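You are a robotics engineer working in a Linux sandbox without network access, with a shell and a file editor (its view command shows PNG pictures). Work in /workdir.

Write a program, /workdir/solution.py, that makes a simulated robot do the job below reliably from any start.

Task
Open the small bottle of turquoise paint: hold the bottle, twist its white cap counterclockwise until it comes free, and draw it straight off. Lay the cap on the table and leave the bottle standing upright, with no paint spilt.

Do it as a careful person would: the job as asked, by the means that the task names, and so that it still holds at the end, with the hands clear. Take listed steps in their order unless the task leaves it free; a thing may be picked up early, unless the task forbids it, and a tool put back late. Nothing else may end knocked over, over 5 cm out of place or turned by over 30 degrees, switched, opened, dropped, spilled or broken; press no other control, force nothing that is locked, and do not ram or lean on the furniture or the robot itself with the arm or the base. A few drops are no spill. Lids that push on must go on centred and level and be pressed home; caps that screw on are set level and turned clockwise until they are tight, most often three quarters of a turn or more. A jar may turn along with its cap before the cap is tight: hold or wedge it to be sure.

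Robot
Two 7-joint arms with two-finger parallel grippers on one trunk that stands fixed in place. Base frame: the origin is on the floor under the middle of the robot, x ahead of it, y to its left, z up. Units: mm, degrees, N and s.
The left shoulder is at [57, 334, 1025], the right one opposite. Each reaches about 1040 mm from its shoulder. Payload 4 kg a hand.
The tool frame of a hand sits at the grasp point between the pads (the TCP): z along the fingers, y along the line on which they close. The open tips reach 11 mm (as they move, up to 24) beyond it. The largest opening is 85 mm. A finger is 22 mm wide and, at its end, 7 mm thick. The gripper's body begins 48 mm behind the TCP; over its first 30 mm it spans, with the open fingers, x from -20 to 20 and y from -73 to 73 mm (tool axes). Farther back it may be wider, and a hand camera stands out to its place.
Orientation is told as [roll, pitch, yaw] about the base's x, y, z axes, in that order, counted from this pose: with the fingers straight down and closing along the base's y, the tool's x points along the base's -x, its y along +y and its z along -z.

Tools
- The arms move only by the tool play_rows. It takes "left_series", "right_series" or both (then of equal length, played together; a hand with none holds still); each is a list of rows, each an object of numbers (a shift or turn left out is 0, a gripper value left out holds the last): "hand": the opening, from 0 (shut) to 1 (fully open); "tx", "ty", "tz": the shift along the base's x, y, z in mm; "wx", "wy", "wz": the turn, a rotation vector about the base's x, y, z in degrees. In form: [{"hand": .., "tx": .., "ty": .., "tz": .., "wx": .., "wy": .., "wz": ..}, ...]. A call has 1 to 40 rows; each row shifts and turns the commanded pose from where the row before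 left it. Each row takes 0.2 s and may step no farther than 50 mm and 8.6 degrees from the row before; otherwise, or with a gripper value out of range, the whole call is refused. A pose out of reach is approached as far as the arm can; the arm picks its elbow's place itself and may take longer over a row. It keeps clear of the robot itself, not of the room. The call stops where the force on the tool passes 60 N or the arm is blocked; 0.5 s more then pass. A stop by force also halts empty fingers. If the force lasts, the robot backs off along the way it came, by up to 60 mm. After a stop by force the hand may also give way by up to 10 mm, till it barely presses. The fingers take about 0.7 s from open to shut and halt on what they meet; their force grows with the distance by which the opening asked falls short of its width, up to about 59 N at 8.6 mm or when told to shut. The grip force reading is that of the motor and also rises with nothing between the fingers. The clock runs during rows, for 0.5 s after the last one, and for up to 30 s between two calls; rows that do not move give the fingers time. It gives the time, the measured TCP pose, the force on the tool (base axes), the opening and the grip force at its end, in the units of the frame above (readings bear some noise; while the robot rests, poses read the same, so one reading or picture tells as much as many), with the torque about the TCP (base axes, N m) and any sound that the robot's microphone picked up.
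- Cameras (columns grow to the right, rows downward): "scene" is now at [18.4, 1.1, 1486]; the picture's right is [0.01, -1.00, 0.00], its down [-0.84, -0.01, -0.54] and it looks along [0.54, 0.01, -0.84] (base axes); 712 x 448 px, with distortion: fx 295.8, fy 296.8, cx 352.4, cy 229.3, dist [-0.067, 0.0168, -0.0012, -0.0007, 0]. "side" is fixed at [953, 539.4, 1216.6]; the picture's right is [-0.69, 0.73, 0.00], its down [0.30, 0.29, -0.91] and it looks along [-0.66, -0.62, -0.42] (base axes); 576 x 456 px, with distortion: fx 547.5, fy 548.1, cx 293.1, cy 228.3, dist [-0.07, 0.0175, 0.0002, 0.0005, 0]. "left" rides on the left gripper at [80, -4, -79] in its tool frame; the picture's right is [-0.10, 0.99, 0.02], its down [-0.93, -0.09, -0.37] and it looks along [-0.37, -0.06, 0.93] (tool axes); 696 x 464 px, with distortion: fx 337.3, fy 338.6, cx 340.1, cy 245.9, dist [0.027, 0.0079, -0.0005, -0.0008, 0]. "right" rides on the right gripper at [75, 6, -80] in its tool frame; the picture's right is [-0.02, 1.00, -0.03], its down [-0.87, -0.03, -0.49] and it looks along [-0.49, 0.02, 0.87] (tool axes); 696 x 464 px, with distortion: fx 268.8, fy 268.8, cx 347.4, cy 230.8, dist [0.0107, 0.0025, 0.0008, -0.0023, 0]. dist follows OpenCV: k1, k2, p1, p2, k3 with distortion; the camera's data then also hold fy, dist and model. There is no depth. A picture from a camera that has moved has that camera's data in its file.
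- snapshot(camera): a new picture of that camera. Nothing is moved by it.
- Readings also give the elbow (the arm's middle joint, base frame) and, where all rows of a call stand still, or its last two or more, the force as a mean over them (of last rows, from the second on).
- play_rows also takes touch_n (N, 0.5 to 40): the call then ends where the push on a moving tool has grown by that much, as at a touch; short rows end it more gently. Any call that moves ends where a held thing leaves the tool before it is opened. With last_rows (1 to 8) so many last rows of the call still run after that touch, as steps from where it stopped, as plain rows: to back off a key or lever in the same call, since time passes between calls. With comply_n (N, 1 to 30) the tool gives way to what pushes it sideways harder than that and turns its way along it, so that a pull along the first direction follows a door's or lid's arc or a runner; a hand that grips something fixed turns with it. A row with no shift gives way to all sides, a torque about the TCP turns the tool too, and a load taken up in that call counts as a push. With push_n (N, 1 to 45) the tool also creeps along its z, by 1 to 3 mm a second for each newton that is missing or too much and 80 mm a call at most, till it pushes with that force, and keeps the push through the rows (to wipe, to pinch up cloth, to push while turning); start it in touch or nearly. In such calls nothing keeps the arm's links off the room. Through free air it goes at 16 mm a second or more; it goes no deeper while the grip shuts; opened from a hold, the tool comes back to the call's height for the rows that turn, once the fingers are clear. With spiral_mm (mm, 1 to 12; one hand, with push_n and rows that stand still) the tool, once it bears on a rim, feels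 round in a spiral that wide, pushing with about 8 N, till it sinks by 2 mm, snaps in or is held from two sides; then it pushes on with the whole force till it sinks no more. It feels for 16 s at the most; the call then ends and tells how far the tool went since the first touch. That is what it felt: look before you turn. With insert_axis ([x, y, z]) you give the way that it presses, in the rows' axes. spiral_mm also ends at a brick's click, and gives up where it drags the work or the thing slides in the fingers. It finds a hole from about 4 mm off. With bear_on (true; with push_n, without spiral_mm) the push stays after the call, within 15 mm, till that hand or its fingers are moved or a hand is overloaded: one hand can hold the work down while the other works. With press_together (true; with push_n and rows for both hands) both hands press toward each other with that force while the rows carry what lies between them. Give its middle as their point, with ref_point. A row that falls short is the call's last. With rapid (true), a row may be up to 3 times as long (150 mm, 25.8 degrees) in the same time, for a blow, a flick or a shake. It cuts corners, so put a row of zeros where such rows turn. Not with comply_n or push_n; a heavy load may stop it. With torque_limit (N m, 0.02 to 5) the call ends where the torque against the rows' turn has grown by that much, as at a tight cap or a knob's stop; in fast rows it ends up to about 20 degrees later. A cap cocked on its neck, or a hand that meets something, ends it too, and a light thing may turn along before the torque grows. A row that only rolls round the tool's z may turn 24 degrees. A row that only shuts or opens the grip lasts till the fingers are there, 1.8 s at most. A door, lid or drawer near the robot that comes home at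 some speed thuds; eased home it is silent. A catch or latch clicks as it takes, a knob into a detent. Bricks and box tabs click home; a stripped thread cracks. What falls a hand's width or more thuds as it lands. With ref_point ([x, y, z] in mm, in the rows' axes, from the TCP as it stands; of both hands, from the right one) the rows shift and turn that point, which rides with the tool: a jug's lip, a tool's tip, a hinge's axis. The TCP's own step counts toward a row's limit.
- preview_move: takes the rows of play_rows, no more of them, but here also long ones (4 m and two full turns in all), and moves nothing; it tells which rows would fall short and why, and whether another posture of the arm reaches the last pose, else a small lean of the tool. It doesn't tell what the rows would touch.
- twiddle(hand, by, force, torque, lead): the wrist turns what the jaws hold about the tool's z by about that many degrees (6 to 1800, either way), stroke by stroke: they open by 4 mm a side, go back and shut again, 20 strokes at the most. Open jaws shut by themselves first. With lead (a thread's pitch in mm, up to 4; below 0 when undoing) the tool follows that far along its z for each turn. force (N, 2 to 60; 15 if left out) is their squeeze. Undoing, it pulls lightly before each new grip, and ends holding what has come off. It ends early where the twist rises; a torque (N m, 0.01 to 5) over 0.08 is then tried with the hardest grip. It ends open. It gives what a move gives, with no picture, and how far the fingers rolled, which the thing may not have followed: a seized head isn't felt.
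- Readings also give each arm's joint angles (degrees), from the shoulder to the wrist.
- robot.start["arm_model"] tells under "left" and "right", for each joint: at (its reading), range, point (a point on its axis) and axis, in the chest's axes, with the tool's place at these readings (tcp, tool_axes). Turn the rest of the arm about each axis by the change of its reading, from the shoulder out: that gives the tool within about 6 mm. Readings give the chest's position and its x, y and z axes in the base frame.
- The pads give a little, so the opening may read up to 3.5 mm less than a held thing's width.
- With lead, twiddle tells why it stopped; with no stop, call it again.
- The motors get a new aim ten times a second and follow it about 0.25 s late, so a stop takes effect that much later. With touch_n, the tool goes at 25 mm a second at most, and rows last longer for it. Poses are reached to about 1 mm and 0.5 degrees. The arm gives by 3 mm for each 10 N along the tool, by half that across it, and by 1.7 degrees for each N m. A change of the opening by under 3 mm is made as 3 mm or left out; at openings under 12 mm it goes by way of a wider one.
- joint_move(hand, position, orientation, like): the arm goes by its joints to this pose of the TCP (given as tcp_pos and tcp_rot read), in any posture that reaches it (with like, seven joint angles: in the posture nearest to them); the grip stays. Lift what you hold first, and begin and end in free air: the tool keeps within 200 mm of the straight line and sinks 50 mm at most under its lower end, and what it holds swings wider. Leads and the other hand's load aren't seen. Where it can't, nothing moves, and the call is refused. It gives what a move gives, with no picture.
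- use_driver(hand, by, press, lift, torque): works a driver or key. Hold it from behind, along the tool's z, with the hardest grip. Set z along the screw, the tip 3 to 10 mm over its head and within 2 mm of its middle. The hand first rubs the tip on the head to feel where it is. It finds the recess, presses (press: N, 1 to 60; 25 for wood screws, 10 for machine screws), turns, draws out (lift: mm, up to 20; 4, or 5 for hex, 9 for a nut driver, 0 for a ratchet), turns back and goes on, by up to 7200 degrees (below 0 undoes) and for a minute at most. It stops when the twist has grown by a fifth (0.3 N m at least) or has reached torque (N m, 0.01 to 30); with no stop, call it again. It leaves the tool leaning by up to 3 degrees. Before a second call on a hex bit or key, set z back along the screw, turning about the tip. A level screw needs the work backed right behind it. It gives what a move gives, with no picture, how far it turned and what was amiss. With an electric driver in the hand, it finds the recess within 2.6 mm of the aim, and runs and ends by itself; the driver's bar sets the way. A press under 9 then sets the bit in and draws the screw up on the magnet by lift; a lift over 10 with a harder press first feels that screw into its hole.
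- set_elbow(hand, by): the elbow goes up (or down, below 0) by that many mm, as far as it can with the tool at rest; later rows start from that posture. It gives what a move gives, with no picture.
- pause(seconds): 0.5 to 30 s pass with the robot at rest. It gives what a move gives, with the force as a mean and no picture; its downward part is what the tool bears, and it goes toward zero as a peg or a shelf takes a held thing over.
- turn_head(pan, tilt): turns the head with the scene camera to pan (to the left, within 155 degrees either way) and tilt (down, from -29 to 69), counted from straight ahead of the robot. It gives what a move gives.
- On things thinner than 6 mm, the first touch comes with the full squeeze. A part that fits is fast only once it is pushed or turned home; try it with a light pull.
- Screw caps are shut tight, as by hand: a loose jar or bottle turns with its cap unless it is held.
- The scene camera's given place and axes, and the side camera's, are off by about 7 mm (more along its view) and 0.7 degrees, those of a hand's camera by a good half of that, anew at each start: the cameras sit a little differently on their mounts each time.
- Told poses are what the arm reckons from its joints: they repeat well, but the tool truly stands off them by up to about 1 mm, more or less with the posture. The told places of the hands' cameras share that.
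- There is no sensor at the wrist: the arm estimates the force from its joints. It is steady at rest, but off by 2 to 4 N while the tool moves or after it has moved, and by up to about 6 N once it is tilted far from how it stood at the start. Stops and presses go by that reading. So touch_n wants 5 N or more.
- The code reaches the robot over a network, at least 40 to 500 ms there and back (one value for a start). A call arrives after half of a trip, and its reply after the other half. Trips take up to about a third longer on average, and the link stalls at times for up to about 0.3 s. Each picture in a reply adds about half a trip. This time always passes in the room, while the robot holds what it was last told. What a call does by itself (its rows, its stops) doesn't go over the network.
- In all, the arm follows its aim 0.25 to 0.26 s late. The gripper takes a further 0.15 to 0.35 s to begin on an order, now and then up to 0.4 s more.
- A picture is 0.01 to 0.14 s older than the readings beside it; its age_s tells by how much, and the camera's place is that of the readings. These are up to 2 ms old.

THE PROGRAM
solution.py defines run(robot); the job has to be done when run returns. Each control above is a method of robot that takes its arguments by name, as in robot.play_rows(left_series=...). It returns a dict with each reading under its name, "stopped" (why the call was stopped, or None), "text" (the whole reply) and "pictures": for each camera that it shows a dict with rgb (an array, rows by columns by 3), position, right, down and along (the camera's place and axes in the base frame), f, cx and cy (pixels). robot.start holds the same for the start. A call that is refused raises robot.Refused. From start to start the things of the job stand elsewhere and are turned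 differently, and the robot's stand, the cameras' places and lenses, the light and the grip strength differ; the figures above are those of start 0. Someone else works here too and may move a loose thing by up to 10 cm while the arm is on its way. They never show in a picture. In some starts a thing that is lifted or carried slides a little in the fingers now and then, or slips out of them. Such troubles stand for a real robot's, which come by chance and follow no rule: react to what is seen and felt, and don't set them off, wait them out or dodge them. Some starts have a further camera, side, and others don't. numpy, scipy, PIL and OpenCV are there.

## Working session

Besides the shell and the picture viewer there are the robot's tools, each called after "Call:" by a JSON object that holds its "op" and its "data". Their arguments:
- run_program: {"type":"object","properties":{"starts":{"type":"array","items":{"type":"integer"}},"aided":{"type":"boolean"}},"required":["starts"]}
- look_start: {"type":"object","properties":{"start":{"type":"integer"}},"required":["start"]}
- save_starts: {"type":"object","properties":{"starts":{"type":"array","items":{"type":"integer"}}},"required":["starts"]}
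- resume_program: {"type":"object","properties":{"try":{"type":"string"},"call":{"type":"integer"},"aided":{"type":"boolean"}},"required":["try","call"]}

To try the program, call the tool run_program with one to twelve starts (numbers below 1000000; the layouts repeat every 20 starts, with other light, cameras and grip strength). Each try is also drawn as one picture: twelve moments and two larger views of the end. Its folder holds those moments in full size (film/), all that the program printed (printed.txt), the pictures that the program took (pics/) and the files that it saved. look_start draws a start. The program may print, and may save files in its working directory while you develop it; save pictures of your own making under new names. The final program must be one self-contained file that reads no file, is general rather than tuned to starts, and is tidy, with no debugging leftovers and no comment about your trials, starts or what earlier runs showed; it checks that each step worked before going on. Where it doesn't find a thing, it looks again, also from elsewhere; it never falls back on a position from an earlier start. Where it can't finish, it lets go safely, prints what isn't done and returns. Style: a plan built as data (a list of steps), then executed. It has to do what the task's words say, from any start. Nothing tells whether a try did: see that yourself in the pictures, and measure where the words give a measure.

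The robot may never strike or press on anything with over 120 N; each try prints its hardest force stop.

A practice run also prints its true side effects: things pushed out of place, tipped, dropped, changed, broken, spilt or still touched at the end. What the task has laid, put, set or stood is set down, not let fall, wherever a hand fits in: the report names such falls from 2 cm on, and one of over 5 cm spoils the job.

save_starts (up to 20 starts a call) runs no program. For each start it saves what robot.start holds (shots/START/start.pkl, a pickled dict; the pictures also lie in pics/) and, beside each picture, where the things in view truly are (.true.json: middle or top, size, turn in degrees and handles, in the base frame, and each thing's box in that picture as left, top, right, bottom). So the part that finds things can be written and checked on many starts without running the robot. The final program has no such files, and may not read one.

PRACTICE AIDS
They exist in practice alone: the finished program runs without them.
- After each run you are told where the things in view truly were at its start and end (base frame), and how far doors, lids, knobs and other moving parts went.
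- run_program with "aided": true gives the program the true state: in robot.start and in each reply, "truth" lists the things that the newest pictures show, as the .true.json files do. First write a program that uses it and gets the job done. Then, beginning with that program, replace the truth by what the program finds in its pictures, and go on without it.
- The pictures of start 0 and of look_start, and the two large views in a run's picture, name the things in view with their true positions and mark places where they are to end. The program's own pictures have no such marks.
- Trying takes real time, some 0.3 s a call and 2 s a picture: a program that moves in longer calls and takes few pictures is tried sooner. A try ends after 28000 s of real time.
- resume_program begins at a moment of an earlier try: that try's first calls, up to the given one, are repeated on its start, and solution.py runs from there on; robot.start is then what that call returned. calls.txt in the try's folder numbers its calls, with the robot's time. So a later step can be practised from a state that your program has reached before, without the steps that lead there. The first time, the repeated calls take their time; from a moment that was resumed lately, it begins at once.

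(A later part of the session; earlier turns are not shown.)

```bash
cd /workdir && sed -n 1,420p solution.py
```

```text
"""Open the small bottle of turquoise paint and lay its cap on the table.

One hand (the holder) takes the standing bottle from the side and, if need be,
brings it within reach of the other hand (the turner). The turner comes from
above, unscrews the cap stroke by stroke, draws it off and lays it down.
Each step checks its outcome; after a setback both hands let go, the robot
looks again, and the steps that are still needed are taken anew.
Units are mm, degrees and N, in the robot's base frame.
"""
from collections import namedtuple

import cv2
import numpy as np
from scipy import ndimage
from scipy.spatial.transform import Rotation

UP = np.array([0.0, 0.0, 1.0])
FINGERS_DOWN = np.diag([-1.0, 1.0, -1.0])

# The robot.
FULL_OPENING = 85
SHUT_TIP_LENGTH = 23.6      # how far shut fingers reach beyond the TCP
SIDE_REACH = 985            # from the shoulder, with the fingers nearly level
TOP_REACH = 680             # from the shoulder, with the fingers straight down
LEANING_REACH = 760         # the same, with the fingers leaning outward by MOST_LEAN
MOST_LEAN = 12
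TOP_POSTURE = [10, 20, 0, 90, 0, 35, 0]
SIDE_POSTURE = [10, 45, -20, 115, 10, -45, 25]
TOUCH = 6                   # a push that counts as a touch
BUMP = 12                   # a push that must not arise on a free way

# The bottle, and where the hands take it.
BOTTLE_HEIGHT = 100
CAP_HEIGHT = 15
CAP_RADIUS = 15.3
HOLD_HEIGHT = 48
HOLD_DIP = 12
CAP_GRIP_HEIGHT = 10        # of the TCP over the cap's top
CAP_CLEARANCE = 18          # under the cap, before it is lowered by touch
BOTTLE_CLEARANCE = 12       # under the bottle, while it is carried
STROKE = 80
THREAD_PITCH = 3
MOST_STROKES = 16
TRIAL_PULL = 7
DRAW_OFF = 23
APPROACH = [(120, 40), (80, 10), (40, 0), (3, 0)]   # TCP behind and above the hold

# Where to look from: TCP x, TCP y outward, dip of the hands, pan of the head.
Lookout = namedtuple("Lookout", "x y dip pan")
LOOKOUTS = [Lookout(540, 220, 55, 0), Lookout(500, 380, 40, 20),
            Lookout(600, 150, 40, -20)]
LOOKOUT_HEIGHT = 1050
HOVER_HEIGHT = 155          # over the table, where the fingers pass above the bottle
CLEAR_HEIGHT = 205          # over the table, where a hand may swing freely

# The map of the space in front of the robot.
CELL = 4.0
MAP_X = np.arange(400, 1040, CELL)
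MAP_Y = np.arange(-640, 640, CELL)


class Setback(Exception):
    """A step did not work out."""


def require(condition, trouble):
    if not condition:
        raise Setback(trouble)


# ------------------------------------------------------------------ geometry

def direction(heading):
    return np.array([np.cos(np.radians(heading)), np.sin(np.radians(heading)), 0.0])


def bearing(origin, points):
    way = points - origin
    return np.degrees(np.arctan2(way[..., 1], way[..., 0]))


def apart(origin, points):
    """Distance as seen from above."""
    return np.linalg.norm((points - origin)[..., :2], axis=-1)


def at_height(point, z):
    return np.array([point[0], point[1], z])


def attitude(heading, dip):
    """Tool axes: fingers along heading and dipped below level, camera on top."""
    cos, sin = np.cos(np.radians(dip)), np.sin(np.radians(dip))
    z = cos * direction(heading) - sin * UP
    x = sin * direction(heading) + cos * UP
    return np.column_stack([x, np.cross(z, x), z])


def grid(xs, ys, z):
    x, y = np.meshgrid(xs, ys, indexing="ij")
    return np.stack([x, y, np.full(x.shape, float(z))], -1)


def patch(middle, span, step):
    """Points of a level square around middle."""
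    offsets = np.arange(-span, span + step / 2, step)
    return grid(middle[0] + offsets, middle[1] + offsets, middle[2]).reshape(-1, 3)


def rings(radius, heights, angles=(-50, -25, 0, 25, 50)):
    return np.array([radius * direction(a) + h * UP for h in heights for a in angles])


# -------------------------------------------------------------------- vision

# Points on and beside the bottle, from its foot, with x toward the camera.
FOOT_BAND = rings(17, (4, 13, 22))
LABEL = rings(17, (28, 44, 60))
SHOULDER = rings(17, (67, 72, 77))
NECK = rings(13, (92, 97, 102), (-25, 0, 25))
BESIDE = np.vstack([rings(21.5, (7, 19, 68, 75), (-85, 85)), rings(17, (-4,))])
CIRCLE = rings(1, (0,), range(0, 360, 10))

Sighting = namedtuple("Sighting", "score place")


def project(view, points):
    """Rows and columns at which points show in a picture."""
    way = points - view["position"]
    depth = way @ view["along"]
    depth = np.where(depth > 10, depth, np.nan)
    x, y = way @ view["right"] / depth, way @ view["down"] / depth
    k1, k2, p1, p2, k3 = view.get("dist", np.zeros(5))
    r2 = x * x + y * y
    gain = np.where(r2 < 3, 1 + r2 * (k1 + r2 * (k2 + r2 * k3)), np.nan)
    u = x * gain + 2 * p1 * x * y + p2 * (r2 + 2 * x * x)
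    v = y * gain + 2 * p2 * x * y + p1 * (r2 + 2 * y * y)
    return view["cy"] + view.get("fy", view["f"]) * v, view["cx"] + view["f"] * u


def sample(view, image, points):
    """The image's values at points in space; NaN where they are out of view."""
    pixels = np.nan_to_num(project(view, points), nan=-9)
    return ndimage.map_coordinates(image, pixels, order=1, cval=np.nan)


def blur(image, sigma):
    return cv2.GaussianBlur(image.astype(np.float32), (0, 0), sigma)


def peak(points, scores, within):
    """The middle of the points that score nearly as well as the best."""
    weights = np.maximum(scores - scores.max() + within, 0)
    return weights @ points / weights.sum()


def grain(view):
    """Fine texture, with its contrast evened out."""
    grey = np.log(view["rgb"].mean(2) + 10)
    detail = blur(grey, 1.2) - blur(grey, 4)
    return detail / np.sqrt(blur(detail ** 2, 6) + 1e-5)


def turquoise(view):
    """From 0 to 1 for each pixel."""
    red, green, _ = np.moveaxis(blur(view["rgb"], 0.8), 2, 0)
    return np.clip(((green - red) / (green + red + 20) - 0.08) / 0.12, 0, 1)


def whiteness(view):
    return np.log(blur(view["rgb"], 0.8).min(2) + 10)


def warmth(view):
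    """High on wood, low on white and grey, whether lit or shaded."""
    red, _, blue = np.moveaxis(np.log(blur(view["rgb"], 1.5) + 10), 2, 0)
    return red - blue


def find_table(views):
    """Rough height of the table and a map of its bare cells, or None.

    The grain in two pictures from different places matches only on the table's
    own plane, which tells the table from the floor and from what stands on it.
    """
    grains = [grain(view) for view in views]

    def flattened(z):
        cells = grid(MAP_X, MAP_Y, z)
        return [sample(view, image, cells) for view, image in zip(views, grains)]

    def match(z):
        return np.nanmean(np.multiply(*flattened(z)))

    height = max(np.arange(600, 900, 4.0), key=match)
    if match(height) < 0.25:
        return None
    first, second = np.nan_to_num(flattened(height))
    power = np.sqrt(blur(first ** 2, 2.5) * blur(second ** 2, 2.5))
    flat = (blur(first * second, 2.5) > 0.6 * power) & (first * second != 0)
    tint = sample(views[0], warmth(views[0]), grid(MAP_X, MAP_Y, height))
    return height, flat & (np.abs(tint - np.median(tint[flat])) < 0.25)


def share(view, image, feet, pattern):
    """Mean of the image over a pattern that stands at each foot, facing the camera."""
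    facing = (view["position"] - feet) * [1, 1, 0]
    facing /= np.linalg.norm(facing, axis=-1, keepdims=True) + 1e-9
    axes = np.stack([facing, np.cross(UP, facing), np.broadcast_to(UP, facing.shape)], -2)
    values = sample(view, image, feet[..., None, :] + pattern @ axes)
    seen = np.isfinite(values).sum(-1)
    mean = np.nansum(values, -1) / np.maximum(seen, 1)
    return np.where(seen > len(pattern) / 2, mean, np.nan)


def bottle_scores(view, paint, feet):
    """How well an upright bottle at each foot explains the turquoise in view."""
    band, label, shoulder, beside = (
        share(view, paint, feet, part) for part in (FOOT_BAND, LABEL, SHOULDER, BESIDE))
    band = np.where(np.isnan(band), 0.8 * shoulder, band)
    return np.nan_to_num(np.sqrt(band * shoulder) * (1 - label) * (1 - beside))


def find_bottle(view, places):
    """A sighting of the upright bottle's foot near one of the places, or None."""
    paint = turquoise(view)
    feet = places[share(view, paint, places, rings(17, (72,), (0,))) > 0.3]
    if not len(feet):
        return None
    feet = patch(feet[bottle_scores(view, paint, feet).argmax()], 14, 1)
    scores = bottle_scores(view, paint, feet)
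    if scores.max() < 0.35:
        return None
    return Sighting(scores.max(), peak(feet, scores, 0.08))


def bare_neck(view, foot):
    """How much of the turquoise neck shows, from 0 (capped) to 1; NaN if out of view."""
    return share(view, turquoise(view), foot, NECK)


def find_cap_top(view, places):
    """The middle of the cap's white top, among the places, or None."""
    white = whiteness(view)
    inside, outside = (
        sample(view, white, places[:, None] + (CAP_RADIUS + margin) * CIRCLE)
        for margin in (-1.8, 1.8))
    scores = np.clip(np.nan_to_num(inside - outside) / 0.35, -1, 1).mean(1)
    if scores.max() < 0.5:
        return None
    near = apart(places[scores.argmax()], places) < 8
    return peak(places[near], scores[near], 0.06)


def lying_cap_scores(view, places):
    """How well a grey spot on wood, as the cap is on any of its faces, fits each place."""
    def around(image, *radii):
        pattern = np.vstack([radius * CIRCLE[::2] for radius in radii])
        return sample(view, image, places[..., None, :] + pattern)

    tint = warmth(view)
    wood = np.quantile(around(tint, 32), 0.25, axis=-1)
    spot = np.quantile(around(tint, 4, 8, 12), 0.6, axis=-1)
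    return np.nan_to_num(wood - spot) * (around(turquoise(view), 8, 20).mean(-1) < 0.1)


def find_lying_cap(places, scores):
    """The middle of the best of these spots, or None."""
    if scores.max() < 0.22:
        return None
    near = apart(places[scores.argmax()], places) < 50
    return peak(places[near], scores[near], scores.max() / 2)


# --------------------------------------------------------------------- robot

class Arm:
    """One arm with its gripper and camera; keeps track of the commanded pose."""

    def __init__(self, robot, readings, name):
        self.robot, self.readings, self.name = robot, readings, name
        self.outward = 1 if name == "left" else -1
        self.shoulder = np.array([57.0, 334.0 * self.outward, 1025.0])
        self.aim, self.axes = self.measured_pose()
        self.squeezing = False

    def measured_pose(self):
        turn = Rotation.from_euler("xyz", self.readings[f"{self.name}_tcp_rot"], degrees=True)
        return np.array(self.readings[f"{self.name}_tcp_pos"]), turn.as_matrix() @ FINGERS_DOWN

    @property
    def height(self):
        return self.readings[f"{self.name}_tcp_pos"][2]

    @property
    def gap(self):
        return self.readings[f"{self.name}_finger_gap"]

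    @property
    def holding(self):
        return self.squeezing and self.gap > 8

    def from_above(self, point, heading, lean):
        """Tool axes: fingers down, but leaning away from the shoulder for more reach."""
        axis = direction(bearing(self.shoulder, point) - 90)
        turn = Rotation.from_rotvec(lean * axis, degrees=True)
        return turn.as_matrix() @ attitude(heading, 90)

    def look(self):
        return self.robot.snapshot(camera=self.name)["pictures"][self.name]

    def play(self, rows, **stops):
        reply = self.robot.play_rows(**{f"{self.name}_series": rows}, **stops)
        self.readings.update(reply)
        return reply["stopped"]

    def fingers(self, opening):
        self.squeezing = opening == 0
        for _ in range(3):
            stopped = self.play([{"hand": opening / FULL_OPENING}, {"tz": 0}, {"tz": 0}])
            if not stopped and (self.squeezing or abs(self.gap - opening) < 5):
                return
        raise Setback(f"the {self.name} fingers are blocked")

    def try_move(self, goal, axes=None, speed=120, **stops):
        """Go straight toward a pose; tell whether the hand got there."""
        axes = self.axes if axes is None else axes
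        shift = goal - self.aim
        turn = Rotation.from_matrix(axes @ self.axes.T).as_rotvec(degrees=True)
        count = max(np.linalg.norm(shift) / (0.2 * speed), np.linalg.norm(turn) / 8, 1)
        count = min(int(np.ceil(count)), 40)
        steps = (np.concatenate([shift, turn]) / count).tolist()
        row = dict(zip(("tx", "ty", "tz", "wx", "wy", "wz"), steps))
        stopped = self.play([row] * count, **stops)
        return self.settle(goal, axes, stopped)

    def settle(self, goal, axes, stopped):
        """Note where a move has left the hand; tell whether that is its goal."""
        self.aim, self.axes = self.measured_pose()
        askew = np.degrees(Rotation.from_matrix(axes @ self.axes.T).magnitude())
        if stopped or np.linalg.norm(goal - self.aim) > 5 or askew > 5:
            return False
        self.aim, self.axes = goal, axes
        return True

    def move(self, goal, axes=None, speed=120, **stops):
        arrived = self.try_move(goal, axes, speed, **stops)
        require(arrived, self.readings["stopped"] or f"the {self.name} hand fell short")

    def ease(self, goal, axes=None):
        """Move slowly, giving up at a light bump."""
        self.move(goal, axes, speed=25, touch_n=BUMP)

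    def swing(self, goal, axes, posture):
        """Go through free air by the joints, into the given kind of posture."""
        angles = Rotation.from_matrix(axes @ FINGERS_DOWN).as_euler("xyz", degrees=True)
        reply = self.robot.joint_move(hand=self.name, position=goal.tolist(),
                                      orientation=angles.tolist(), like=posture)
        self.readings.update(reply)
        require(self.settle(goal, axes, reply["stopped"]),
                reply["stopped"] or f"the {self.name} arm fell short")

    def rise_to(self, z):
        if self.aim[2] < z:
            self.try_move(at_height(self.aim, z), speed=80)
            require(self.height > z - 25, f"the {self.name} hand cannot rise")

    def feel_down(self, lowest):
        """Sink until something is met; give the TCP's height there, or None.

        The force reading can mimic a touch, so it takes two stops at one height.
        """
        start, axes, last_stop = self.aim, self.axes, np.inf
        while self.aim[2] > lowest + 0.1:
            goal = at_height(start, max(lowest, self.aim[2] - 50))
            if not self.try_move(goal, axes, speed=6, touch_n=TOUCH):
                if last_stop - self.height < 1.5:
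                    return self.height
                last_stop = self.height
        return None


class Job:
    """What is known so far."""

    def __init__(self, robot):
        self.robot = robot
        readings = dict(robot.start)
        self.arms = [Arm(robot, readings, name) for name in ("left", "right")]
        self.holder, self.turner = self.arms
        self.table = None           # height of the table top
        self.room = None            # for each map cell, the bare table around it
        self.table_felt = False
        self.foot = None            # middle of the bottle's foot
        self.heading = None         # the way the holder's fingers point
        self.cap = None             # middle of the cap's top
        self.capped = True
        self.cap_laid = False

    @property
    def cells(self):
        return grid(MAP_X, MAP_Y, self.table)

    def views(self):
        return [self.robot.snapshot(camera=camera)["pictures"][camera]
                for camera in ("scene", "left", "right")]

    def best_cell(self, allowed, cost):
        return self.cells[allowed][cost[allowed].argmin()] if allowed.any() else None


# --------------------------------------------------------------------- steps

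def swing_to_lookout(arm, lookout):
    goal = np.array([lookout.x, lookout.y * arm.outward, LOOKOUT_HEIGHT], float)
    axes = attitude(0, lookout.dip)
    if np.linalg.norm(goal - arm.aim) > 60 or not np.allclose(axes, arm.axes, atol=0.1):
        arm.swing(goal, axes, TOP_POSTURE)
```

```bash
cd /workdir && sed -n 420,800p solution.py
```

```text
def go_to_lookout(job, lookout):
    for arm in sorted(job.arms, key=lambda arm: arm.outward * arm.aim[1]):
        swing_to_lookout(arm, lookout)


def make_way(arm, place):
    """Take an idle hand out to its own side, away from where the other will work."""
    home = LOOKOUTS[0]
    swing_to_lookout(arm, home._replace(y=max(home.y, arm.outward * place[1] + 240)))


def survey_table(job):
    for lookout in LOOKOUTS:
        go_to_lookout(job, lookout)
        findings = []
        for arm in job.arms:
            first = arm.look()
            arm.move(arm.aim + 50 * direction(0))
            findings.append(find_table([first, arm.look()]))
        if any(findings):
            heights, bare = zip(*filter(None, findings))
            job.table = np.mean(heights)
            framed = np.pad(np.any(bare, 0), 1)
            job.room = CELL * ndimage.distance_transform_edt(framed)[1:-1, 1:-1]
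            return
    raise Setback("the table was not seen")


def search(job, sight):
    """Try a way of looking from one lookout after another; tell whether it succeeded."""
    for lookout in LOOKOUTS:
        go_to_lookout(job, lookout)
        job.robot.turn_head(pan=lookout.pan, tilt=45)
        if sight(job):
            return True
    return False


def sight_bottle(job):
    """Note where the bottle stands and whether it is capped; tell whether it is seen."""
    best = 0
    for view in job.views():
        seen = find_bottle(view, job.cells)
        if seen:
            neck = bare_neck(view, seen.place)
            trust = seen.score / np.linalg.norm(view["position"] - seen.place)
            if np.isfinite(neck) and trust > best:
                best, job.foot, job.capped = trust, seen.place, neck < 0.5
    return best > 0


def seek_bottle(job):
    require(search(job, sight_bottle), "no upright turquoise bottle was seen")


def feel_table(job):
    """Measure the table's height with the fingertips, well away from the bottle."""
    arm = min(job.arms, key=lambda arm: apart(arm.shoulder, job.foot))
    allowed = ((job.room > 35) & (apart(job.foot, job.cells) > 200)
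               & (apart(arm.shoulder, job.cells) < TOP_REACH))
    spot = job.best_cell(allowed, apart(arm.aim, job.cells))
    require(spot is not None, "no bare table is within reach")
    lookout = arm.aim, arm.axes
    arm.fingers(0)
    arm.move(spot + HOVER_HEIGHT * UP, attitude(0, 90))
    arm.move(spot + (SHUT_TIP_LENGTH + 30) * UP)
    met = arm.feel_down(job.table + SHUT_TIP_LENGTH - 35)
    arm.rise_to(job.table + HOVER_HEIGHT)
    arm.move(*lookout)
    arm.fingers(FULL_OPENING)
    require(met is not None, "the table was not felt where it was seen")
    job.table, job.table_felt = met - SHUT_TIP_LENGTH, True
    job.foot = at_height(job.foot, job.table)


def work_spot(job, holder, turner):
    """The nearest place for the bottle that suits both hands, or None."""
    if apart(holder.shoulder, job.foot) > SIDE_REACH:
        return None
    if apart(turner.shoulder, job.foot) < TOP_REACH - 5:
        return job.foot
    allowed = ((job.room > 45) & (apart(turner.shoulder, job.cells) < TOP_REACH - 20)
               & (apart(holder.shoulder, job.cells) < SIDE_REACH - 50))
    return job.best_cell(allowed, apart(job.foot, job.cells))


def share_work(job):
    """Give the hands the parts that move the bottle least."""
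    ways = {}
    for pair in (tuple(job.arms), tuple(job.arms[::-1])):
        spot = work_spot(job, *pair)
        if spot is not None:
            ways[pair] = (apart(job.foot, spot), apart(pair[1].shoulder, spot))
    require(ways, "the bottle is out of reach")
    job.holder, job.turner = min(ways, key=ways.get)
    slant = np.interp(apart(job.holder.shoulder, job.foot), [500, SIDE_REACH], [32, 0])
    job.heading = bearing(job.holder.shoulder, job.foot) - job.holder.outward * slant


def confirm_bottle(job, arm, within):
    """See with a hand's camera that the bottle stands where it is thought to."""
    seen = find_bottle(arm.look(), patch(job.foot, within, 3))
    require(seen and apart(job.foot, seen.place) < within,
            "the bottle does not stand where it did")
    job.foot = seen.place


def hold_point(job, back, up):
    return job.foot + (HOLD_HEIGHT + up) * UP - back * direction(job.heading)


def close_on_bottle(job):
    job.holder.fingers(50)
    job.holder.fingers(0)
    require(27 < job.holder.gap < 40, "the bottle is not between the fingers")


def hold_bottle(job):
    holder = job.holder
    make_way(job.turner, job.foot)
    holder.swing(hold_point(job, 120, 180), attitude(job.heading, 25), SIDE_POSTURE)
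    confirm_bottle(job, holder, 50)
    for back, up in APPROACH:
        go = holder.move if up else holder.ease
        go(hold_point(job, back, up), attitude(job.heading, HOLD_DIP))
        confirm_bottle(job, holder, 15 if up else 10)
    close_on_bottle(job)


def stand_bottle(job):
    met = job.holder.feel_down(job.table + HOLD_HEIGHT - 20)
    require(met is not None, "the table was not felt under the bottle")


def bring_bottle_near(job):
    holder = job.holder
    spot = work_spot(job, holder, job.turner)
    require(spot is not None, "there is no room for the bottle within reach")
    holder.move(holder.aim + BOTTLE_CLEARANCE * UP, speed=20)
    holder.move(holder.aim + spot - job.foot, speed=40)
    job.foot = spot
    require(holder.holding, "the bottle slipped from the fingers")
    stand_bottle(job)
    holder.fingers(60)
    confirm_bottle(job, holder, 20)
    holder.ease(hold_point(job, *APPROACH[-1]))
    close_on_bottle(job)


def centre_over_cap(job):
    """Sight the cap with the wrist turned two ways, which cancels the camera's offset."""
    turner, near = job.turner, job.foot + BOTTLE_HEIGHT * UP
    turner.fingers(FULL_OPENING)
    turner.move(near + 100 * UP, turner.from_above(near, job.heading + STROKE / 2, MOST_LEAN))
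    equations, sightings = [], []
    for turn in (STROKE / 2 + 20, -STROKE / 2):
        turner.move(near + 50 * UP, attitude(job.heading + turn, 90))
        seen = find_cap_top(turner.look(), patch(near, 25, 0.5))
        require(seen is not None, "the cap was not seen on the bottle")
        equations.append(np.hstack([np.eye(2), turner.axes[:2, :2]]))
        sightings.append(seen[:2])
    middle = np.linalg.solve(np.vstack(equations), np.concatenate(sightings))
    job.cap = at_height(middle, near[2])
    require(apart(near, job.cap) < 18, "the two hands' cameras disagree on the cap")


def straddle_cap(job):
    """Feel the cap's top, then lower the open fingers on both sides of it."""
    turner = job.turner
    turner.fingers(0)
    turner.move(job.cap + (SHUT_TIP_LENGTH + 12) * UP, speed=40)
    met = turner.feel_down(job.cap[2] + SHUT_TIP_LENGTH - 15)
    require(met is not None, "the cap's top was not felt")
    job.cap = at_height(job.cap, met - SHUT_TIP_LENGTH)
    turner.move(job.cap + (SHUT_TIP_LENGTH + 8) * UP, speed=40)
    turner.fingers(44)
    turner.ease(job.cap + CAP_GRIP_HEIGHT * UP)


def draw_cap(job):
    """Pull lightly, straight up; tell whether the cap has come off.

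    Only a free cap lets the hands part: one on its thread lifts the holder along.
    """
    turner, seat = job.turner, job.turner.aim
    seated = turner.height - job.holder.height
    for lift, pull in ((TRIAL_PULL, TOUCH), (DRAW_OFF, BUMP)):
        turner.try_move(seat + lift * UP, speed=6, touch_n=pull)
        require(turner.holding, "the cap slipped from the fingers")
        parted = turner.height - job.holder.height - seated
        if parted < lift - TRIAL_PULL / 2:
            turner.try_move(turner.aim - parted * UP, speed=6, touch_n=BUMP)
            return False
    return True


def unscrew_cap(job):
    """Turn the cap counterclockwise, stroke by stroke, until it can be drawn off."""
    holder, turner = job.holder, job.turner
    standing = holder.height
    begin, end = (attitude(job.heading + turn, 90) for turn in (-STROKE / 2, STROKE / 2))
    for stroke in range(1, MOST_STROKES + 1):
        risen = THREAD_PITCH * min(stroke * STROKE / 360, 1)
        grip = job.cap + (CAP_GRIP_HEIGHT + risen) * UP
        turner.fingers(0)
        require(turner.holding and holder.holding, "the grip on cap or bottle was lost")
        turner.move(grip, end, torque_limit=3)
        if draw_cap(job):
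            job.capped = False
            return
        turner.fingers(44)
        if holder.height > standing + 1.5:
            stand_bottle(job)
        turner.move(grip, begin)
    raise Setback("the cap does not come free")


def sight_cap(job):
    """Note where two cameras agree that the cap lies; tell whether they do."""
    places = job.cells + CAP_HEIGHT * UP
    scores = np.median([ndimage.maximum_filter(lying_cap_scores(view, places), 9)
                        for view in job.views()], axis=0)
    wood = ndimage.binary_fill_holes(job.room > 3 * CELL)
    job.cap = find_lying_cap(places[wood], scores[wood])
    return job.cap is not None


def confirm_cap(job):
    """See with the turner's camera that the cap lies where it is thought to."""
    places = patch(job.cap, 40, 1)
    job.cap = find_lying_cap(places, lying_cap_scores(job.turner.look(), places))
    require(job.cap is not None, "the cap does not lie where it should")


def pick_up_cap(job):
    """Take a fallen cap from above, with the hand's narrow side toward the bottle."""
    require(search(job, sight_cap), "the cap was not seen on the table")
    job.turner, job.holder = sorted(job.arms, key=lambda arm: apart(arm.shoulder, job.cap))
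    turner, reach = job.turner, apart(job.turner.shoulder, job.cap)
    require(reach < LEANING_REACH, "the cap lies out of reach")
    lean = np.interp(reach, [TOP_REACH, LEANING_REACH], [0, MOST_LEAN])
    heading = (bearing(job.foot, job.cap) + 90) % 180 - 90
    make_way(job.holder, job.cap)
    turner.move(at_height(job.cap, job.table + HOVER_HEIGHT),
                turner.from_above(job.cap, heading, lean))
    confirm_cap(job)
    require(abs((job.cap - job.foot) @ direction(heading)) > 52,
            "the cap lies too close to the open bottle")
    turner.fingers(55)
    turner.ease(job.cap + (CAP_GRIP_HEIGHT + 2) * UP)
    turner.fingers(0)
    turner.move(job.cap + (CAP_GRIP_HEIGHT + CAP_CLEARANCE) * UP, speed=20)
    require(turner.holding, "the cap is not between the fingers")


def cap_spot(job):
    """A bare place for the cap, on a way that leads off from bottle and holder."""
    turner, cells = job.turner, job.cells
    away = direction(job.heading if job.holder.holding else bearing(job.foot, turner.aim))
    margin = np.clip(apart(job.foot, turner.aim), 25, 100)
    reach = max(TOP_REACH, apart(turner.shoulder, turner.aim) + CELL)
    allowed = ((job.room > 35) & (apart(job.foot, cells) > 115)
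               & ((cells - job.foot) @ away > margin)
               & (apart(turner.shoulder, cells) < reach))
    return job.best_cell(allowed, apart(turner.aim, cells) - 2 * np.minimum(job.room, 90))


def lay_cap(job):
    turner, spot = job.turner, cap_spot(job)
    require(spot is not None, "there is no room for the cap on the table")
    job.cap = spot + CAP_HEIGHT * UP
    resting = job.cap[2] + CAP_GRIP_HEIGHT
    turner.move(at_height(spot, turner.aim[2]), speed=70)
    turner.move(at_height(spot, resting + CAP_CLEARANCE), speed=70)
    met = turner.feel_down(resting - 15)
    require(turner.holding, "the cap slipped from the fingers")
    require(met is not None, "the table was not felt under the cap")
    turner.fingers(55)
    turner.rise_to(job.table + HOVER_HEIGHT)
    confirm_cap(job)
    job.cap_laid = True


def release_bottle(job):
    holder = job.holder
    stand_bottle(job)
    holder.fingers(FULL_OPENING)
    holder.ease(holder.aim - 50 * direction(job.heading))
    holder.move(hold_point(job, *APPROACH[0]), speed=80)


def check_result(job):
    require(sight_bottle(job), "the bottle was not seen standing")
    require(not job.capped, "the bottle does not look open")


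def let_go(job):
    """Set down whatever is held and take the hands up, clear of everything."""
    if job.table is None:
        return
    for arm, other in ((job.turner, job.holder), (job.holder, job.turner)):
        try:
            if arm.holding:
                arm.feel_down(job.table + 15)
            if arm.gap < 55:
                arm.fingers(60)
            arm.rise_to(job.table + CLEAR_HEIGHT)
            arm.fingers(FULL_OPENING)
            make_way(arm, other.aim)
        except (Setback, job.robot.Refused) as trouble:
            print(f"While letting go: {trouble}")


# ---------------------------------------------------------------------- plan

def always(job):
    return True


def table_unknown(job):
    return not job.table_felt


def still_capped(job):
    return job.capped


def too_far(job):
    return job.capped and apart(job.turner.shoulder, job.foot) > TOP_REACH


def cap_fallen(job):
    return not (job.turner.holding or job.cap_laid)


Step = namedtuple("Step", "name action needed")
PLAN = [
    Step("survey the table", survey_table, table_unknown),
    Step("find the bottle", seek_bottle, always),
    Step("feel the table's height", feel_table, still_capped),
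    Step("choose the hands' parts", share_work, still_capped),
    Step("take hold of the bottle", hold_bottle, still_capped),
    Step("bring the bottle within reach", bring_bottle_near, too_far),
    Step("centre the hand over the cap", centre_over_cap, still_capped),
    Step("set the fingers around the cap", straddle_cap, still_capped),
    Step("unscrew the cap and draw it off", unscrew_cap, still_capped),
    Step("pick up the fallen cap", pick_up_cap, cap_fallen),
    Step("lay the cap on the table", lay_cap, lambda job: job.turner.holding),
    Step("let go of the bottle", release_bottle, lambda job: job.holder.holding),
    Step("see that the bottle stands open", check_result, always),
]
MOST_ROUNDS = 6


def run(robot):
    """Work through the plan; after a setback let go, and take up what is still needed."""
    job = Job(robot)
    for _ in range(MOST_ROUNDS):
        for step in PLAN:
            try:
                if step.needed(job):
                    step.action(job)
            except (Setback, robot.Refused) as trouble:
                print(f"Could not {step.name}: {trouble}")
                let_go(job)
                break
        else:
            print("Done: the bottle stands open and its cap lies on the table.")
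            return
    parts = [("taking the cap off", job.capped),
             ("laying the cap on the table", not job.cap_laid),
             ("making sure that the bottle stands upright", True)]
    print("Not done: " + "; ".join(part for part, undone in parts if undone))
```

View /workdir/runs/018_start13/film.png

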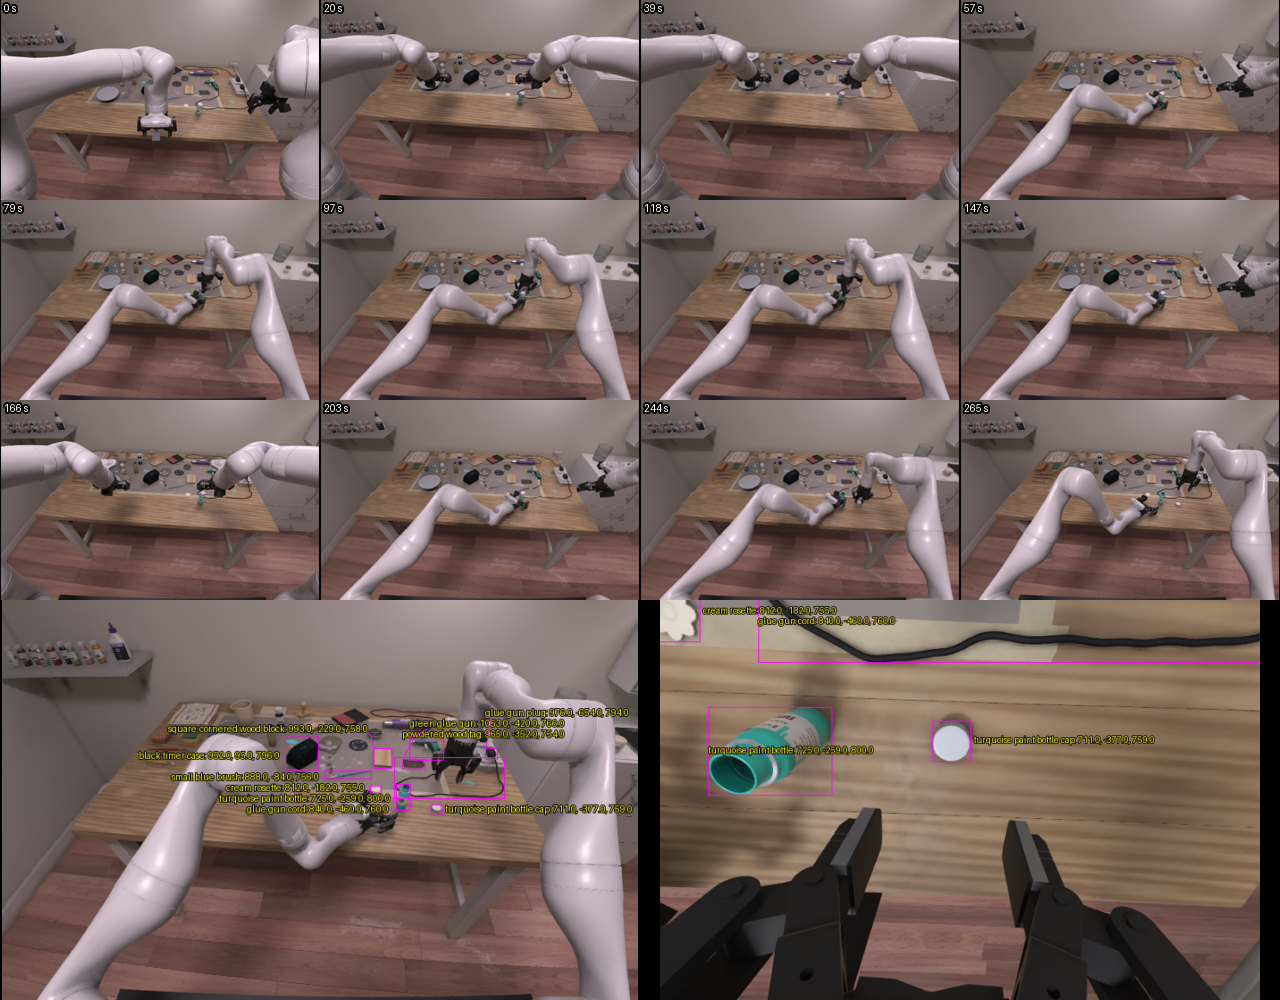

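```bash
cd /workdir && cat dev/trace.py && cat dev/main.py dev/trace.py > solution.py
```

```text
# ---- DEV TRACE (not part of the final program)
import pickle as _pk, time as _tm
_run=run;_T=open('trace.txt','w');_LOG=[]
def _w(*a): print(*a,file=_T,flush=True)
def _r(x): return None if x is None else np.round(x,1).tolist()
class _Spy:
    def __init__(s,r): s.r=r;s.start=r.start;s.Refused=r.Refused;s.n=0
    def __getattr__(s,name):
        def f(**k):
            o=getattr(s.r,name)(**k);s.n+=1
            if name=='snapshot':
                T={t['name']:t for t in o.get('truth',[]) if 'turquoise paint' in t['name']}
                _LOG.append(dict(tag=_STEP[0],n=s.n,cam=k['camera'],pic=o['pictures'][k['camera']],truth=T))
                _w(s.n,'snap',k['camera'],[(t['centre'],t['yaw'],t['tilt']) for t in T.values()]);return o
            a=k.get('hand') or ('left' if 'left_series' in k else 'right')
            rows=k.get(a+'_series',[]);tot=[round(sum(r.get(q,0) for r in rows)) for q in('tx','ty','tz','wz')]
            extra=[l for l in o['text'].split('\n') if not l.startswith(('t:','left','right','chest','head','stopped'))]
            _w(s.n,name[:5],a[0],tot,o['t'],o[a+'_tcp_pos'],'oz',o[('right' if a=='left' else 'left')+'_tcp_pos'][2],'F',o[a+'_contact_force'],'Tz',o[a+'_torque'][2],'gap',o[a+'_finger_gap'],o[a+'_grip_force'],np.round(o[a+'_joint angles']).astype(int).tolist(),(o['stopped'] or '').split('; the commanded')[0][:170].replace('the force on the tool changed by as much as was asked','TOUCH'),*extra,list(o.get('pictures',{})) or '')
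            return o
        return f
_STEP=['']
def _wrap(n):
    g=globals()[n]
    def f(*a,**k):
        o=g(*a,**k);_w('     ',n,[_r(x) if np.ndim(x) else (x if x is None else round(float(x),2)) for x in o] if isinstance(o,tuple) else (o if isinstance(o,(bool,np.bool_)) else _r(o)));return o
    globals()[n]=f
for _n in('find_bottle','find_cap_top','find_lying_cap','bare_neck'): _wrap(_n)
def run(robot):
    import sys
    acts={s.action.__code__ for s in PLAN}
    def prof(fr,ev,arg):
        if fr.f_code in acts:
            j=fr.f_locals['job']
            if ev=='call': _STEP[0]=fr.f_code.co_name;_w('==',_STEP[0])
            elif ev=='return': _w('   -> table',_r(j.table),'foot',_r(j.foot),'cap',_r(j.cap),'heading',_r(j.heading))
    sys.setprofile(prof)
    try: _run(_Spy(robot))
    finally:
        sys.setprofile(None);_pk.dump(_LOG,open('log.pkl','wb'))
```

Call:
{"op": "run_program", "data": {"starts": [13,33,53]}}

```text
start 13: the program ran to its end; ended at 165 s after 87 calls; force stops 0; side effects: none; picture: runs/019_start13/film.png
truly, at the start (base frame, mm): turquoise paint bottle middle [727.0, -255.0, 800.0], turned 110.0 degrees; turquoise paint bottle cap middle [727.0, -255.0, 844.0], turned 110.0 degrees
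truly, at the end (base frame, mm): turquoise paint bottle middle [727.0, -258.0, 800.0], turned 111.0 degrees; turquoise paint bottle cap middle [710.0, -372.0, 759.0], turned 72.0 degrees; cream rosette middle [812.0, -182.0, 755.0], turned -99.0 degrees; glue gun cord middle [840.0, -460.0, 760.0]; small blue brush middle [888.0, -84.0, 756.0], turned 106.0 degrees; powdered wood tag middle [965.0, -352.0, 754.0], turned -90.0 degrees; glue gun switch middle [1022.0, -461.0, 783.0], slid to 0.0 (shut 0.0, open 7.0); square-cornered wood block middle [993.0, -229.0, 758.0], turned -6.0 degrees; glue gun trigger middle [1061.0, -421.0, 766.0], slid to -0.0 (shut 0.0, open 12.0); green glue gun middle [1053.0, -420.0, 766.0], turned 176.0 degrees; black timer case middle [952.0, 95.0, 796.0], turned -133.0 degrees; glue gun plug middle [976.0, -654.0, 794.0], turned -94.0 degrees; spare hot glue stick middle [1081.0, -546.0, 755.0], turned 86.0 degrees; spare hot glue stick middle [1084.0, -560.0, 755.0], turned 88.0 degrees
truly, parts that move: turntable plate turns from 0 (shut) to 360 (open) degrees: 0 at the start, 0 to 0 on the way, 0 at the end; glue gun switch slides from 0 (shut) to 7 (open) mm: 0 at the start, 0 to 0 on the way, 0 at the end; glue gun trigger slides from 0 (shut) to 12 (open) mm: -0 at the start, -0 to -0 on the way, -0 at the end
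Done: the bottle stands open and its cap lies on the table.

start 33: the program ran to its end; ended at 165 s after 87 calls; force stops 0; side effects: none; picture: runs/019_start33/film.png
truly, at the start (base frame, mm): turquoise paint bottle middle [727.0, -255.0, 800.0], turned 110.0 degrees; turquoise paint bottle cap middle [727.0, -255.0, 844.0], turned 110.0 degrees; small blue brush middle [888.0, -84.0, 756.0], turned 106.0 degrees; cream rosette middle [812.0, -182.0, 755.0], turned -99.0 degrees
truly, at the end (base frame, mm): turquoise paint bottle middle [730.0, -255.0, 800.0], turned 112.0 degrees; turquoise paint bottle cap middle [668.0, -352.0, 759.0], turned 71.0 degrees; cream rosette middle [812.0, -182.0, 755.0], turned -99.0 degrees; glue gun cord middle [840.0, -460.0, 760.0]; small blue brush middle [888.0, -84.0, 756.0], turned 106.0 degrees; powdered wood tag middle [965.0, -352.0, 754.0], turned -90.0 degrees; square-cornered wood block middle [993.0, -229.0, 758.0], turned -6.0 degrees; glue gun switch middle [1022.0, -461.0, 783.0], slid to 0.0 (shut 0.0, open 7.0); black timer case middle [952.0, 95.0, 796.0], turned -133.0 degrees; glue gun trigger middle [1061.0, -421.0, 766.0], slid to -0.0 (shut 0.0, open 12.0); green glue gun middle [1053.0, -420.0, 766.0], turned 176.0 degrees; glue gun plug middle [976.0, -654.0, 794.0], turned -94.0 degrees
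truly, parts that move: turntable plate turns from 0 (shut) to 360 (open) degrees: 0 at the start, 0 to 0 on the way, 0 at the end; glue gun switch slides from 0 (shut) to 7 (open) mm: 0 at the start, 0 to 0 on the way, 0 at the end; glue gun trigger slides from 0 (shut) to 12 (open) mm: -0 at the start, -0 to -0 on the way, -0 at the end
Done: the bottle stands open and its cap lies on the table.

start 53: the program ran to its end; ended at 188 s after 87 calls; force stops 0; side effects: none; picture: runs/019_start53/film.png
truly, at the start (base frame, mm): turquoise paint bottle middle [727.0, -255.0, 800.0], turned 110.0 degrees; turquoise paint bottle cap middle [727.0, -255.0, 844.0], turned 110.0 degrees
truly, at the end (base frame, mm): turquoise paint bottle middle [731.0, -254.0, 800.0], turned 113.0 degrees; turquoise paint bottle cap middle [706.0, -376.0, 759.0], turned 71.0 degrees; cream rosette middle [812.0, -182.0, 755.0], turned -99.0 degrees; glue gun cord middle [840.0, -460.0, 760.0]; small blue brush middle [888.0, -84.0, 756.0], turned 106.0 degrees; powdered wood tag middle [965.0, -352.0, 754.0], turned -90.0 degrees; glue gun switch middle [1022.0, -461.0, 783.0], slid to 0.0 (shut 0.0, open 7.0); square-cornered wood block middle [993.0, -229.0, 758.0], turned -6.0 degrees; glue gun trigger middle [1061.0, -421.0, 766.0], slid to -0.0 (shut 0.0, open 12.0); green glue gun middle [1053.0, -420.0, 766.0], turned 176.0 degrees; black timer case middle [952.0, 95.0, 796.0], turned -133.0 degrees; glue gun plug middle [976.0, -654.0, 794.0], turned -94.0 degrees; spare hot glue stick middle [1081.0, -546.0, 755.0], turned 86.0 degrees; spare hot glue stick middle [1084.0, -560.0, 755.0], turned 88.0 degrees; black medallion middle [1087.0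, -137.0, 754.0], turned -130.0 degrees
truly, parts that move: turntable plate turns from 0 (shut) to 360 (open) degrees: 0 at the start, 0 to 0 on the way, 0 at the end; glue gun switch slides from 0 (shut) to 7 (open) mm: 0 at the start, 0 to 0 on the way, 0 at the end; glue gun trigger slides from 0 (shut) to 12 (open) mm: -0 at the start, -0 to -0 on the way, -0 at the end
Done: the bottle stands open and its cap lies on the table.
```

```bash
cd /workdir && sed -n '/centre_over_cap/,/lay_cap/p' runs/019_start13/trace.txt | cut -c1-260; cat > solution.py <<'EOF'
def run(robot):
    print("\n".join(l for l in robot.start["text"].split("\n") if not l.startswith(("chest","head"))))
    raise SystemError("probe only")
EOF
```

```text
== centre_over_cap
34 play_ r [0, 0, 0, 0] 62.2 [540.3, -491.4, 1049.8] oz 800.9 F [-0.4, 2.0, 0.7] Tz -0.18 gap 85.1 0.1 [-30, 8, -3, 108, -27, 35, 46]  
35 play_ r [186, 235, -98, -6] 65.6 [726.0, -256.8, 951.8] oz 800.8 F [-0.6, -1.1, 0.1] Tz 0.03 gap 85.1 0.0 [8, 45, 5, 57, -4, 66, -11]  
36 play_ r [0, 0, -50, 20] 67.0 [726.1, -256.6, 902.5] oz 800.8 F [-0.7, 0.1, 0.6] Tz 0.09 gap 85.1 0.1 [6, 58, 1, 38, -1, 83, 7]  
37 snap right []
      find_cap_top [728.0, -253.2, 852.4]
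38 play_ r [0, 0, 0, -100] 70.4 [726.3, -256.1, 902.3] oz 800.7 F [0.6, 0.5, 1.3] Tz -0.02 gap 85.1 0.0 [11, 58, 18, 39, -16, 84, -88]  
39 snap right []
      find_cap_top [728.0, -258.8, 852.4]
   -> table 752.4 foot [725.7, -256.9, 752.4] cap [725.7, -256.0, 852.4] heading -47.2
== straddle_cap
40 play_ r [0, 0, 0, 0] 72.9 [726.0, -256.4, 901.8] oz 800.7 F [0.5, 0.8, 1.6] Tz 0.01 gap 0.0 40.8 [11, 58, 18, 39, -15, 84, -88]  
41 play_ r [0, 1, -14, 0] 73.9 [726.0, -255.7, 886.9] oz 800.7 F [-0.3, 0.4, 2.6] Tz 0.04 gap 0.0 40.5 [12, 59, 18, 40, -16, 82, -87]  
42 play_ r [0, 0, -27, 0] 77.8 [726.4, -256.3, 875.4] oz 800.6 F [-0.2, -0.5, 2.1] Tz -0.04 gap 0.0 43.5 [12, 59, 18, 42, -16, 81, -87] stopped in row 17 (right hand): TOUCH 
43 play_ r [-1, 0, -14, 0] 79.7 [726.5, -256.2, 875.3] oz 800.6 F [-0.4, -0.4, 1.8] Tz -0.05 gap 0.0 42.4 [12, 59, 18, 41, -16, 81, -87] stopped in row 6 (right hand): TOUCH 
44 play_ r [-1, 0, 8, 0] 80.7 [725.2, -255.8, 883.5] oz 800.6 F [0.9, -0.8, -0.7] Tz -0.04 gap 0.0 40.9 [12, 59, 18, 41, -16, 82, -87]  
45 play_ r [0, 0, 0, 0] 82.7 [725.3, -255.6, 883.7] oz 800.6 F [0.8, -0.8, -0.8] Tz -0.04 gap 44.9 0.0 [12, 59, 18, 41, -16, 82, -87]  
46 play_ r [0, 0, -22, 0] 84.3 [725.2, -255.1, 861.4] oz 800.6 F [0.3, 0.7, 2.1] Tz -0.04 gap 44.9 0.0 [12, 60, 18, 43, -16, 79, -87]  
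   -> table 752.4 foot [725.7, -256.9, 752.4] cap [725.7, -256.0, 851.7] heading -47.2
== unscrew_cap
47 play_ r [0, 0, 0, 0] 86.1 [725.3, -255.2, 861.8] oz 800.6 F [0.4, 0.5, 1.8] Tz -0.03 gap 30.4 52.5 [12, 60, 18, 43, -16, 79, -87]  
48 play_ r [0, 0, 1, 80] 89.0 [725.1, -255.9, 862.8] oz 800.5 F [-1.3, 0.8, 2.0] Tz 0.16 gap 30.4 52.8 [7, 59, 3, 43, -3, 78, -12]  
49 play_ r [0, 0, 7, 0] 91.0 [725.0, -256.3, 867.3] oz 805.1 F [-1.0, -0.5, -1.5] Tz 0.1 gap 30.4 52.6 [7, 59, 3, 43, -2, 78, -12] stopped in row 6 (right hand): TOUCH 
50 play_ r [0, 0, 0, 0] 91.8 [724.9, -255.7, 866.7] oz 804.6 F [-0.6, -1.2, -0.8] Tz 0.1 gap 30.4 52.9 [7, 59, 3, 43, -2, 78, -12]  
51 play_ r [0, 0, 0, 0] 93.7 [725.8, -255.7, 866.8] oz 805.1 F [-0.5, -0.5, 0.4] Tz 0.11 gap 44.6 0.2 [7, 59, 3, 43, -2, 78, -12]  
52 play_ l [0, 0, -20, 0] 96.4 [725.0, -256.0, 800.4] oz 866.8 F [1.3, 0.2, 2.4] Tz -0.1 gap 34.0 52.7 [30, 78, -18, 69, 14, -43, 10] stopped in row 11 (left hand): TOUCH 
53 play_ l [0, 1, -20, 0] 98.5 [725.0, -256.1, 800.4] oz 866.8 F [0.5, -1.0, 2.7] Tz 0.09 gap 34.0 52.5 [30, 78, -18, 69, 14, -42, 10] stopped in row 7 (left hand): TOUCH 
54 play_ r [1, 0, -5, -80] 101.3 [726.8, -256.3, 861.9] oz 800.5 F [0.2, 0.2, 0.7] Tz -0.06 gap 44.6 0.1 [12, 60, 18, 43, -15, 79, -87]  
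55 play_ r [0, 0, 0, 0] 103.1 [726.7, -256.0, 861.1] oz 800.5 F [-0.1, -0.6, 1.2] Tz -0.04 gap 30.0 53.0 [12, 60, 18, 43, -15, 79, -87]  
56 play_ r [0, 0, 1, 80] 106.0 [726.1, -256.4, 862.1] oz 800.5 F [-3.8, 0.6, 1.8] Tz -0.02 gap 30.0 52.9 [7, 60, 3, 42, -2, 78, -12]  
57 play_ r [0, 0, 7, 0] 107.9 [726.3, -256.6, 864.7] oz 803.1 F [-2.2, -0.6, -2.2] Tz 0.01 gap 30.0 52.7 [7, 60, 3, 42, -2, 78, -12] stopped in row 6 (right hand): TOUCH 
58 play_ r [0, 0, 0, 0] 108.7 [726.7, -255.9, 864.6] oz 803.0 F [-2.5, -1.1, -0.8] Tz 0.0 gap 30.0 52.7 [7, 60, 3, 42, -2, 79, -12]  
59 play_ r [0, 0, 0, 0] 110.3 [727.0, -255.7, 864.7] oz 803.4 F [-0.7, 0.4, -0.1] Tz 0.02 gap 43.9 0.1 [7, 60, 3, 42, -2, 79, -12]  
60 play_ l [0, 0, -20, 0] 112.5 [725.7, -256.3, 800.3] oz 864.9 F [1.3, 1.5, 2.9] Tz -0.11 gap 34.0 52.7 [30, 78, -18, 69, 14, -42, 9] stopped in row 8 (left hand): TOUCH 
61 play_ l [-1, 0, -20, 0] 114.3 [725.3, -256.3, 800.3] oz 864.9 F [0.9, 1.9, 3.5] Tz -0.1 gap 34.0 53.0 [30, 78, -18, 69, 14, -42, 9] stopped in row 6 (left hand): TOUCH 
62 play_ r [-1, 1, -2, -80] 116.9 [726.4, -255.1, 862.8] oz 800.3 F [-0.2, 0.2, 0.4] Tz 0.05 gap 43.9 0.1 [12, 60, 17, 43, -15, 79, -87]  
63 play_ r [0, 0, 0, 0] 118.7 [726.7, -255.1, 863.0] oz 800.4 F [1.1, 0.0, 0.8] Tz 0.06 gap 30.4 53.0 [12, 60, 17, 43, -15, 79, -87]  
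64 play_ r [0, 0, 1, 80] 121.5 [725.8, -255.4, 863.8] oz 800.4 F [-2.3, -0.7, 1.2] Tz 0.03 gap 30.4 52.8 [7, 60, 2, 42, -2, 78, -12]  
65 play_ r [0, 0, 7, 0] 123.3 [725.8, -256.3, 868.1] oz 804.9 F [-0.8, -1.1, -4.9] Tz -0.01 gap 30.4 52.7 [7, 59, 3, 42, -2, 79, -12]  
66 play_ r [0, 0, 0, 0] 124.1 [725.9, -256.3, 868.1] oz 804.9 F [-0.9, -1.1, -4.7] Tz -0.01 gap 30.4 52.9 [7, 59, 3, 42, -2, 79, -12]  
67 play_ r [0, 0, 0, 0] 126.4 [725.5, -256.5, 868.4] oz 800.4 F [0.2, 0.8, 0.2] Tz 0.05 gap 43.9 0.2 [7, 59, 3, 42, -2, 79, -12]  
68 play_ r [0, 0, -7, -80] 129.2 [726.3, -254.2, 863.7] oz 800.4 F [-1.0, 0.9, 1.6] Tz 0.09 gap 43.9 0.1 [12, 60, 17, 43, -15, 79, -88]  
69 play_ r [0, 0, 0, 0] 131.1 [726.5, -254.3, 863.8] oz 800.4 F [0.2, 0.7, 1.6] Tz 0.09 gap 30.4 52.7 [12, 60, 17, 43, -15, 79, -88]  
70 play_ r [0, 0, 1, 80] 133.8 [725.8, -255.3, 863.9] oz 800.6 F [-2.5, -1.9, 1.5] Tz -0.01 gap 30.4 52.5 [7, 59, 2, 42, -2, 78, -13]  
71 play_ r [0, 0, 7, 0] 135.7 [725.8, -255.3, 871.4] oz 800.4 F [-2.1, -1.7, -1.2] Tz 0.02 gap 30.4 53.0 [7, 59, 2, 42, -2, 79, -13]  
72 play_ r [0, 0, 16, 0] 139.1 [726.1, -254.5, 887.5] oz 800.3 F [0.7, 0.7, -1.3] Tz -0.06 gap 30.4 52.8 [7, 58, 2, 40, -2, 81, -13]  
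   -> table 752.4 foot [725.7, -256.9, 752.4] cap [725.7, -256.0, 851.7] heading -47.2
== lay_cap
```

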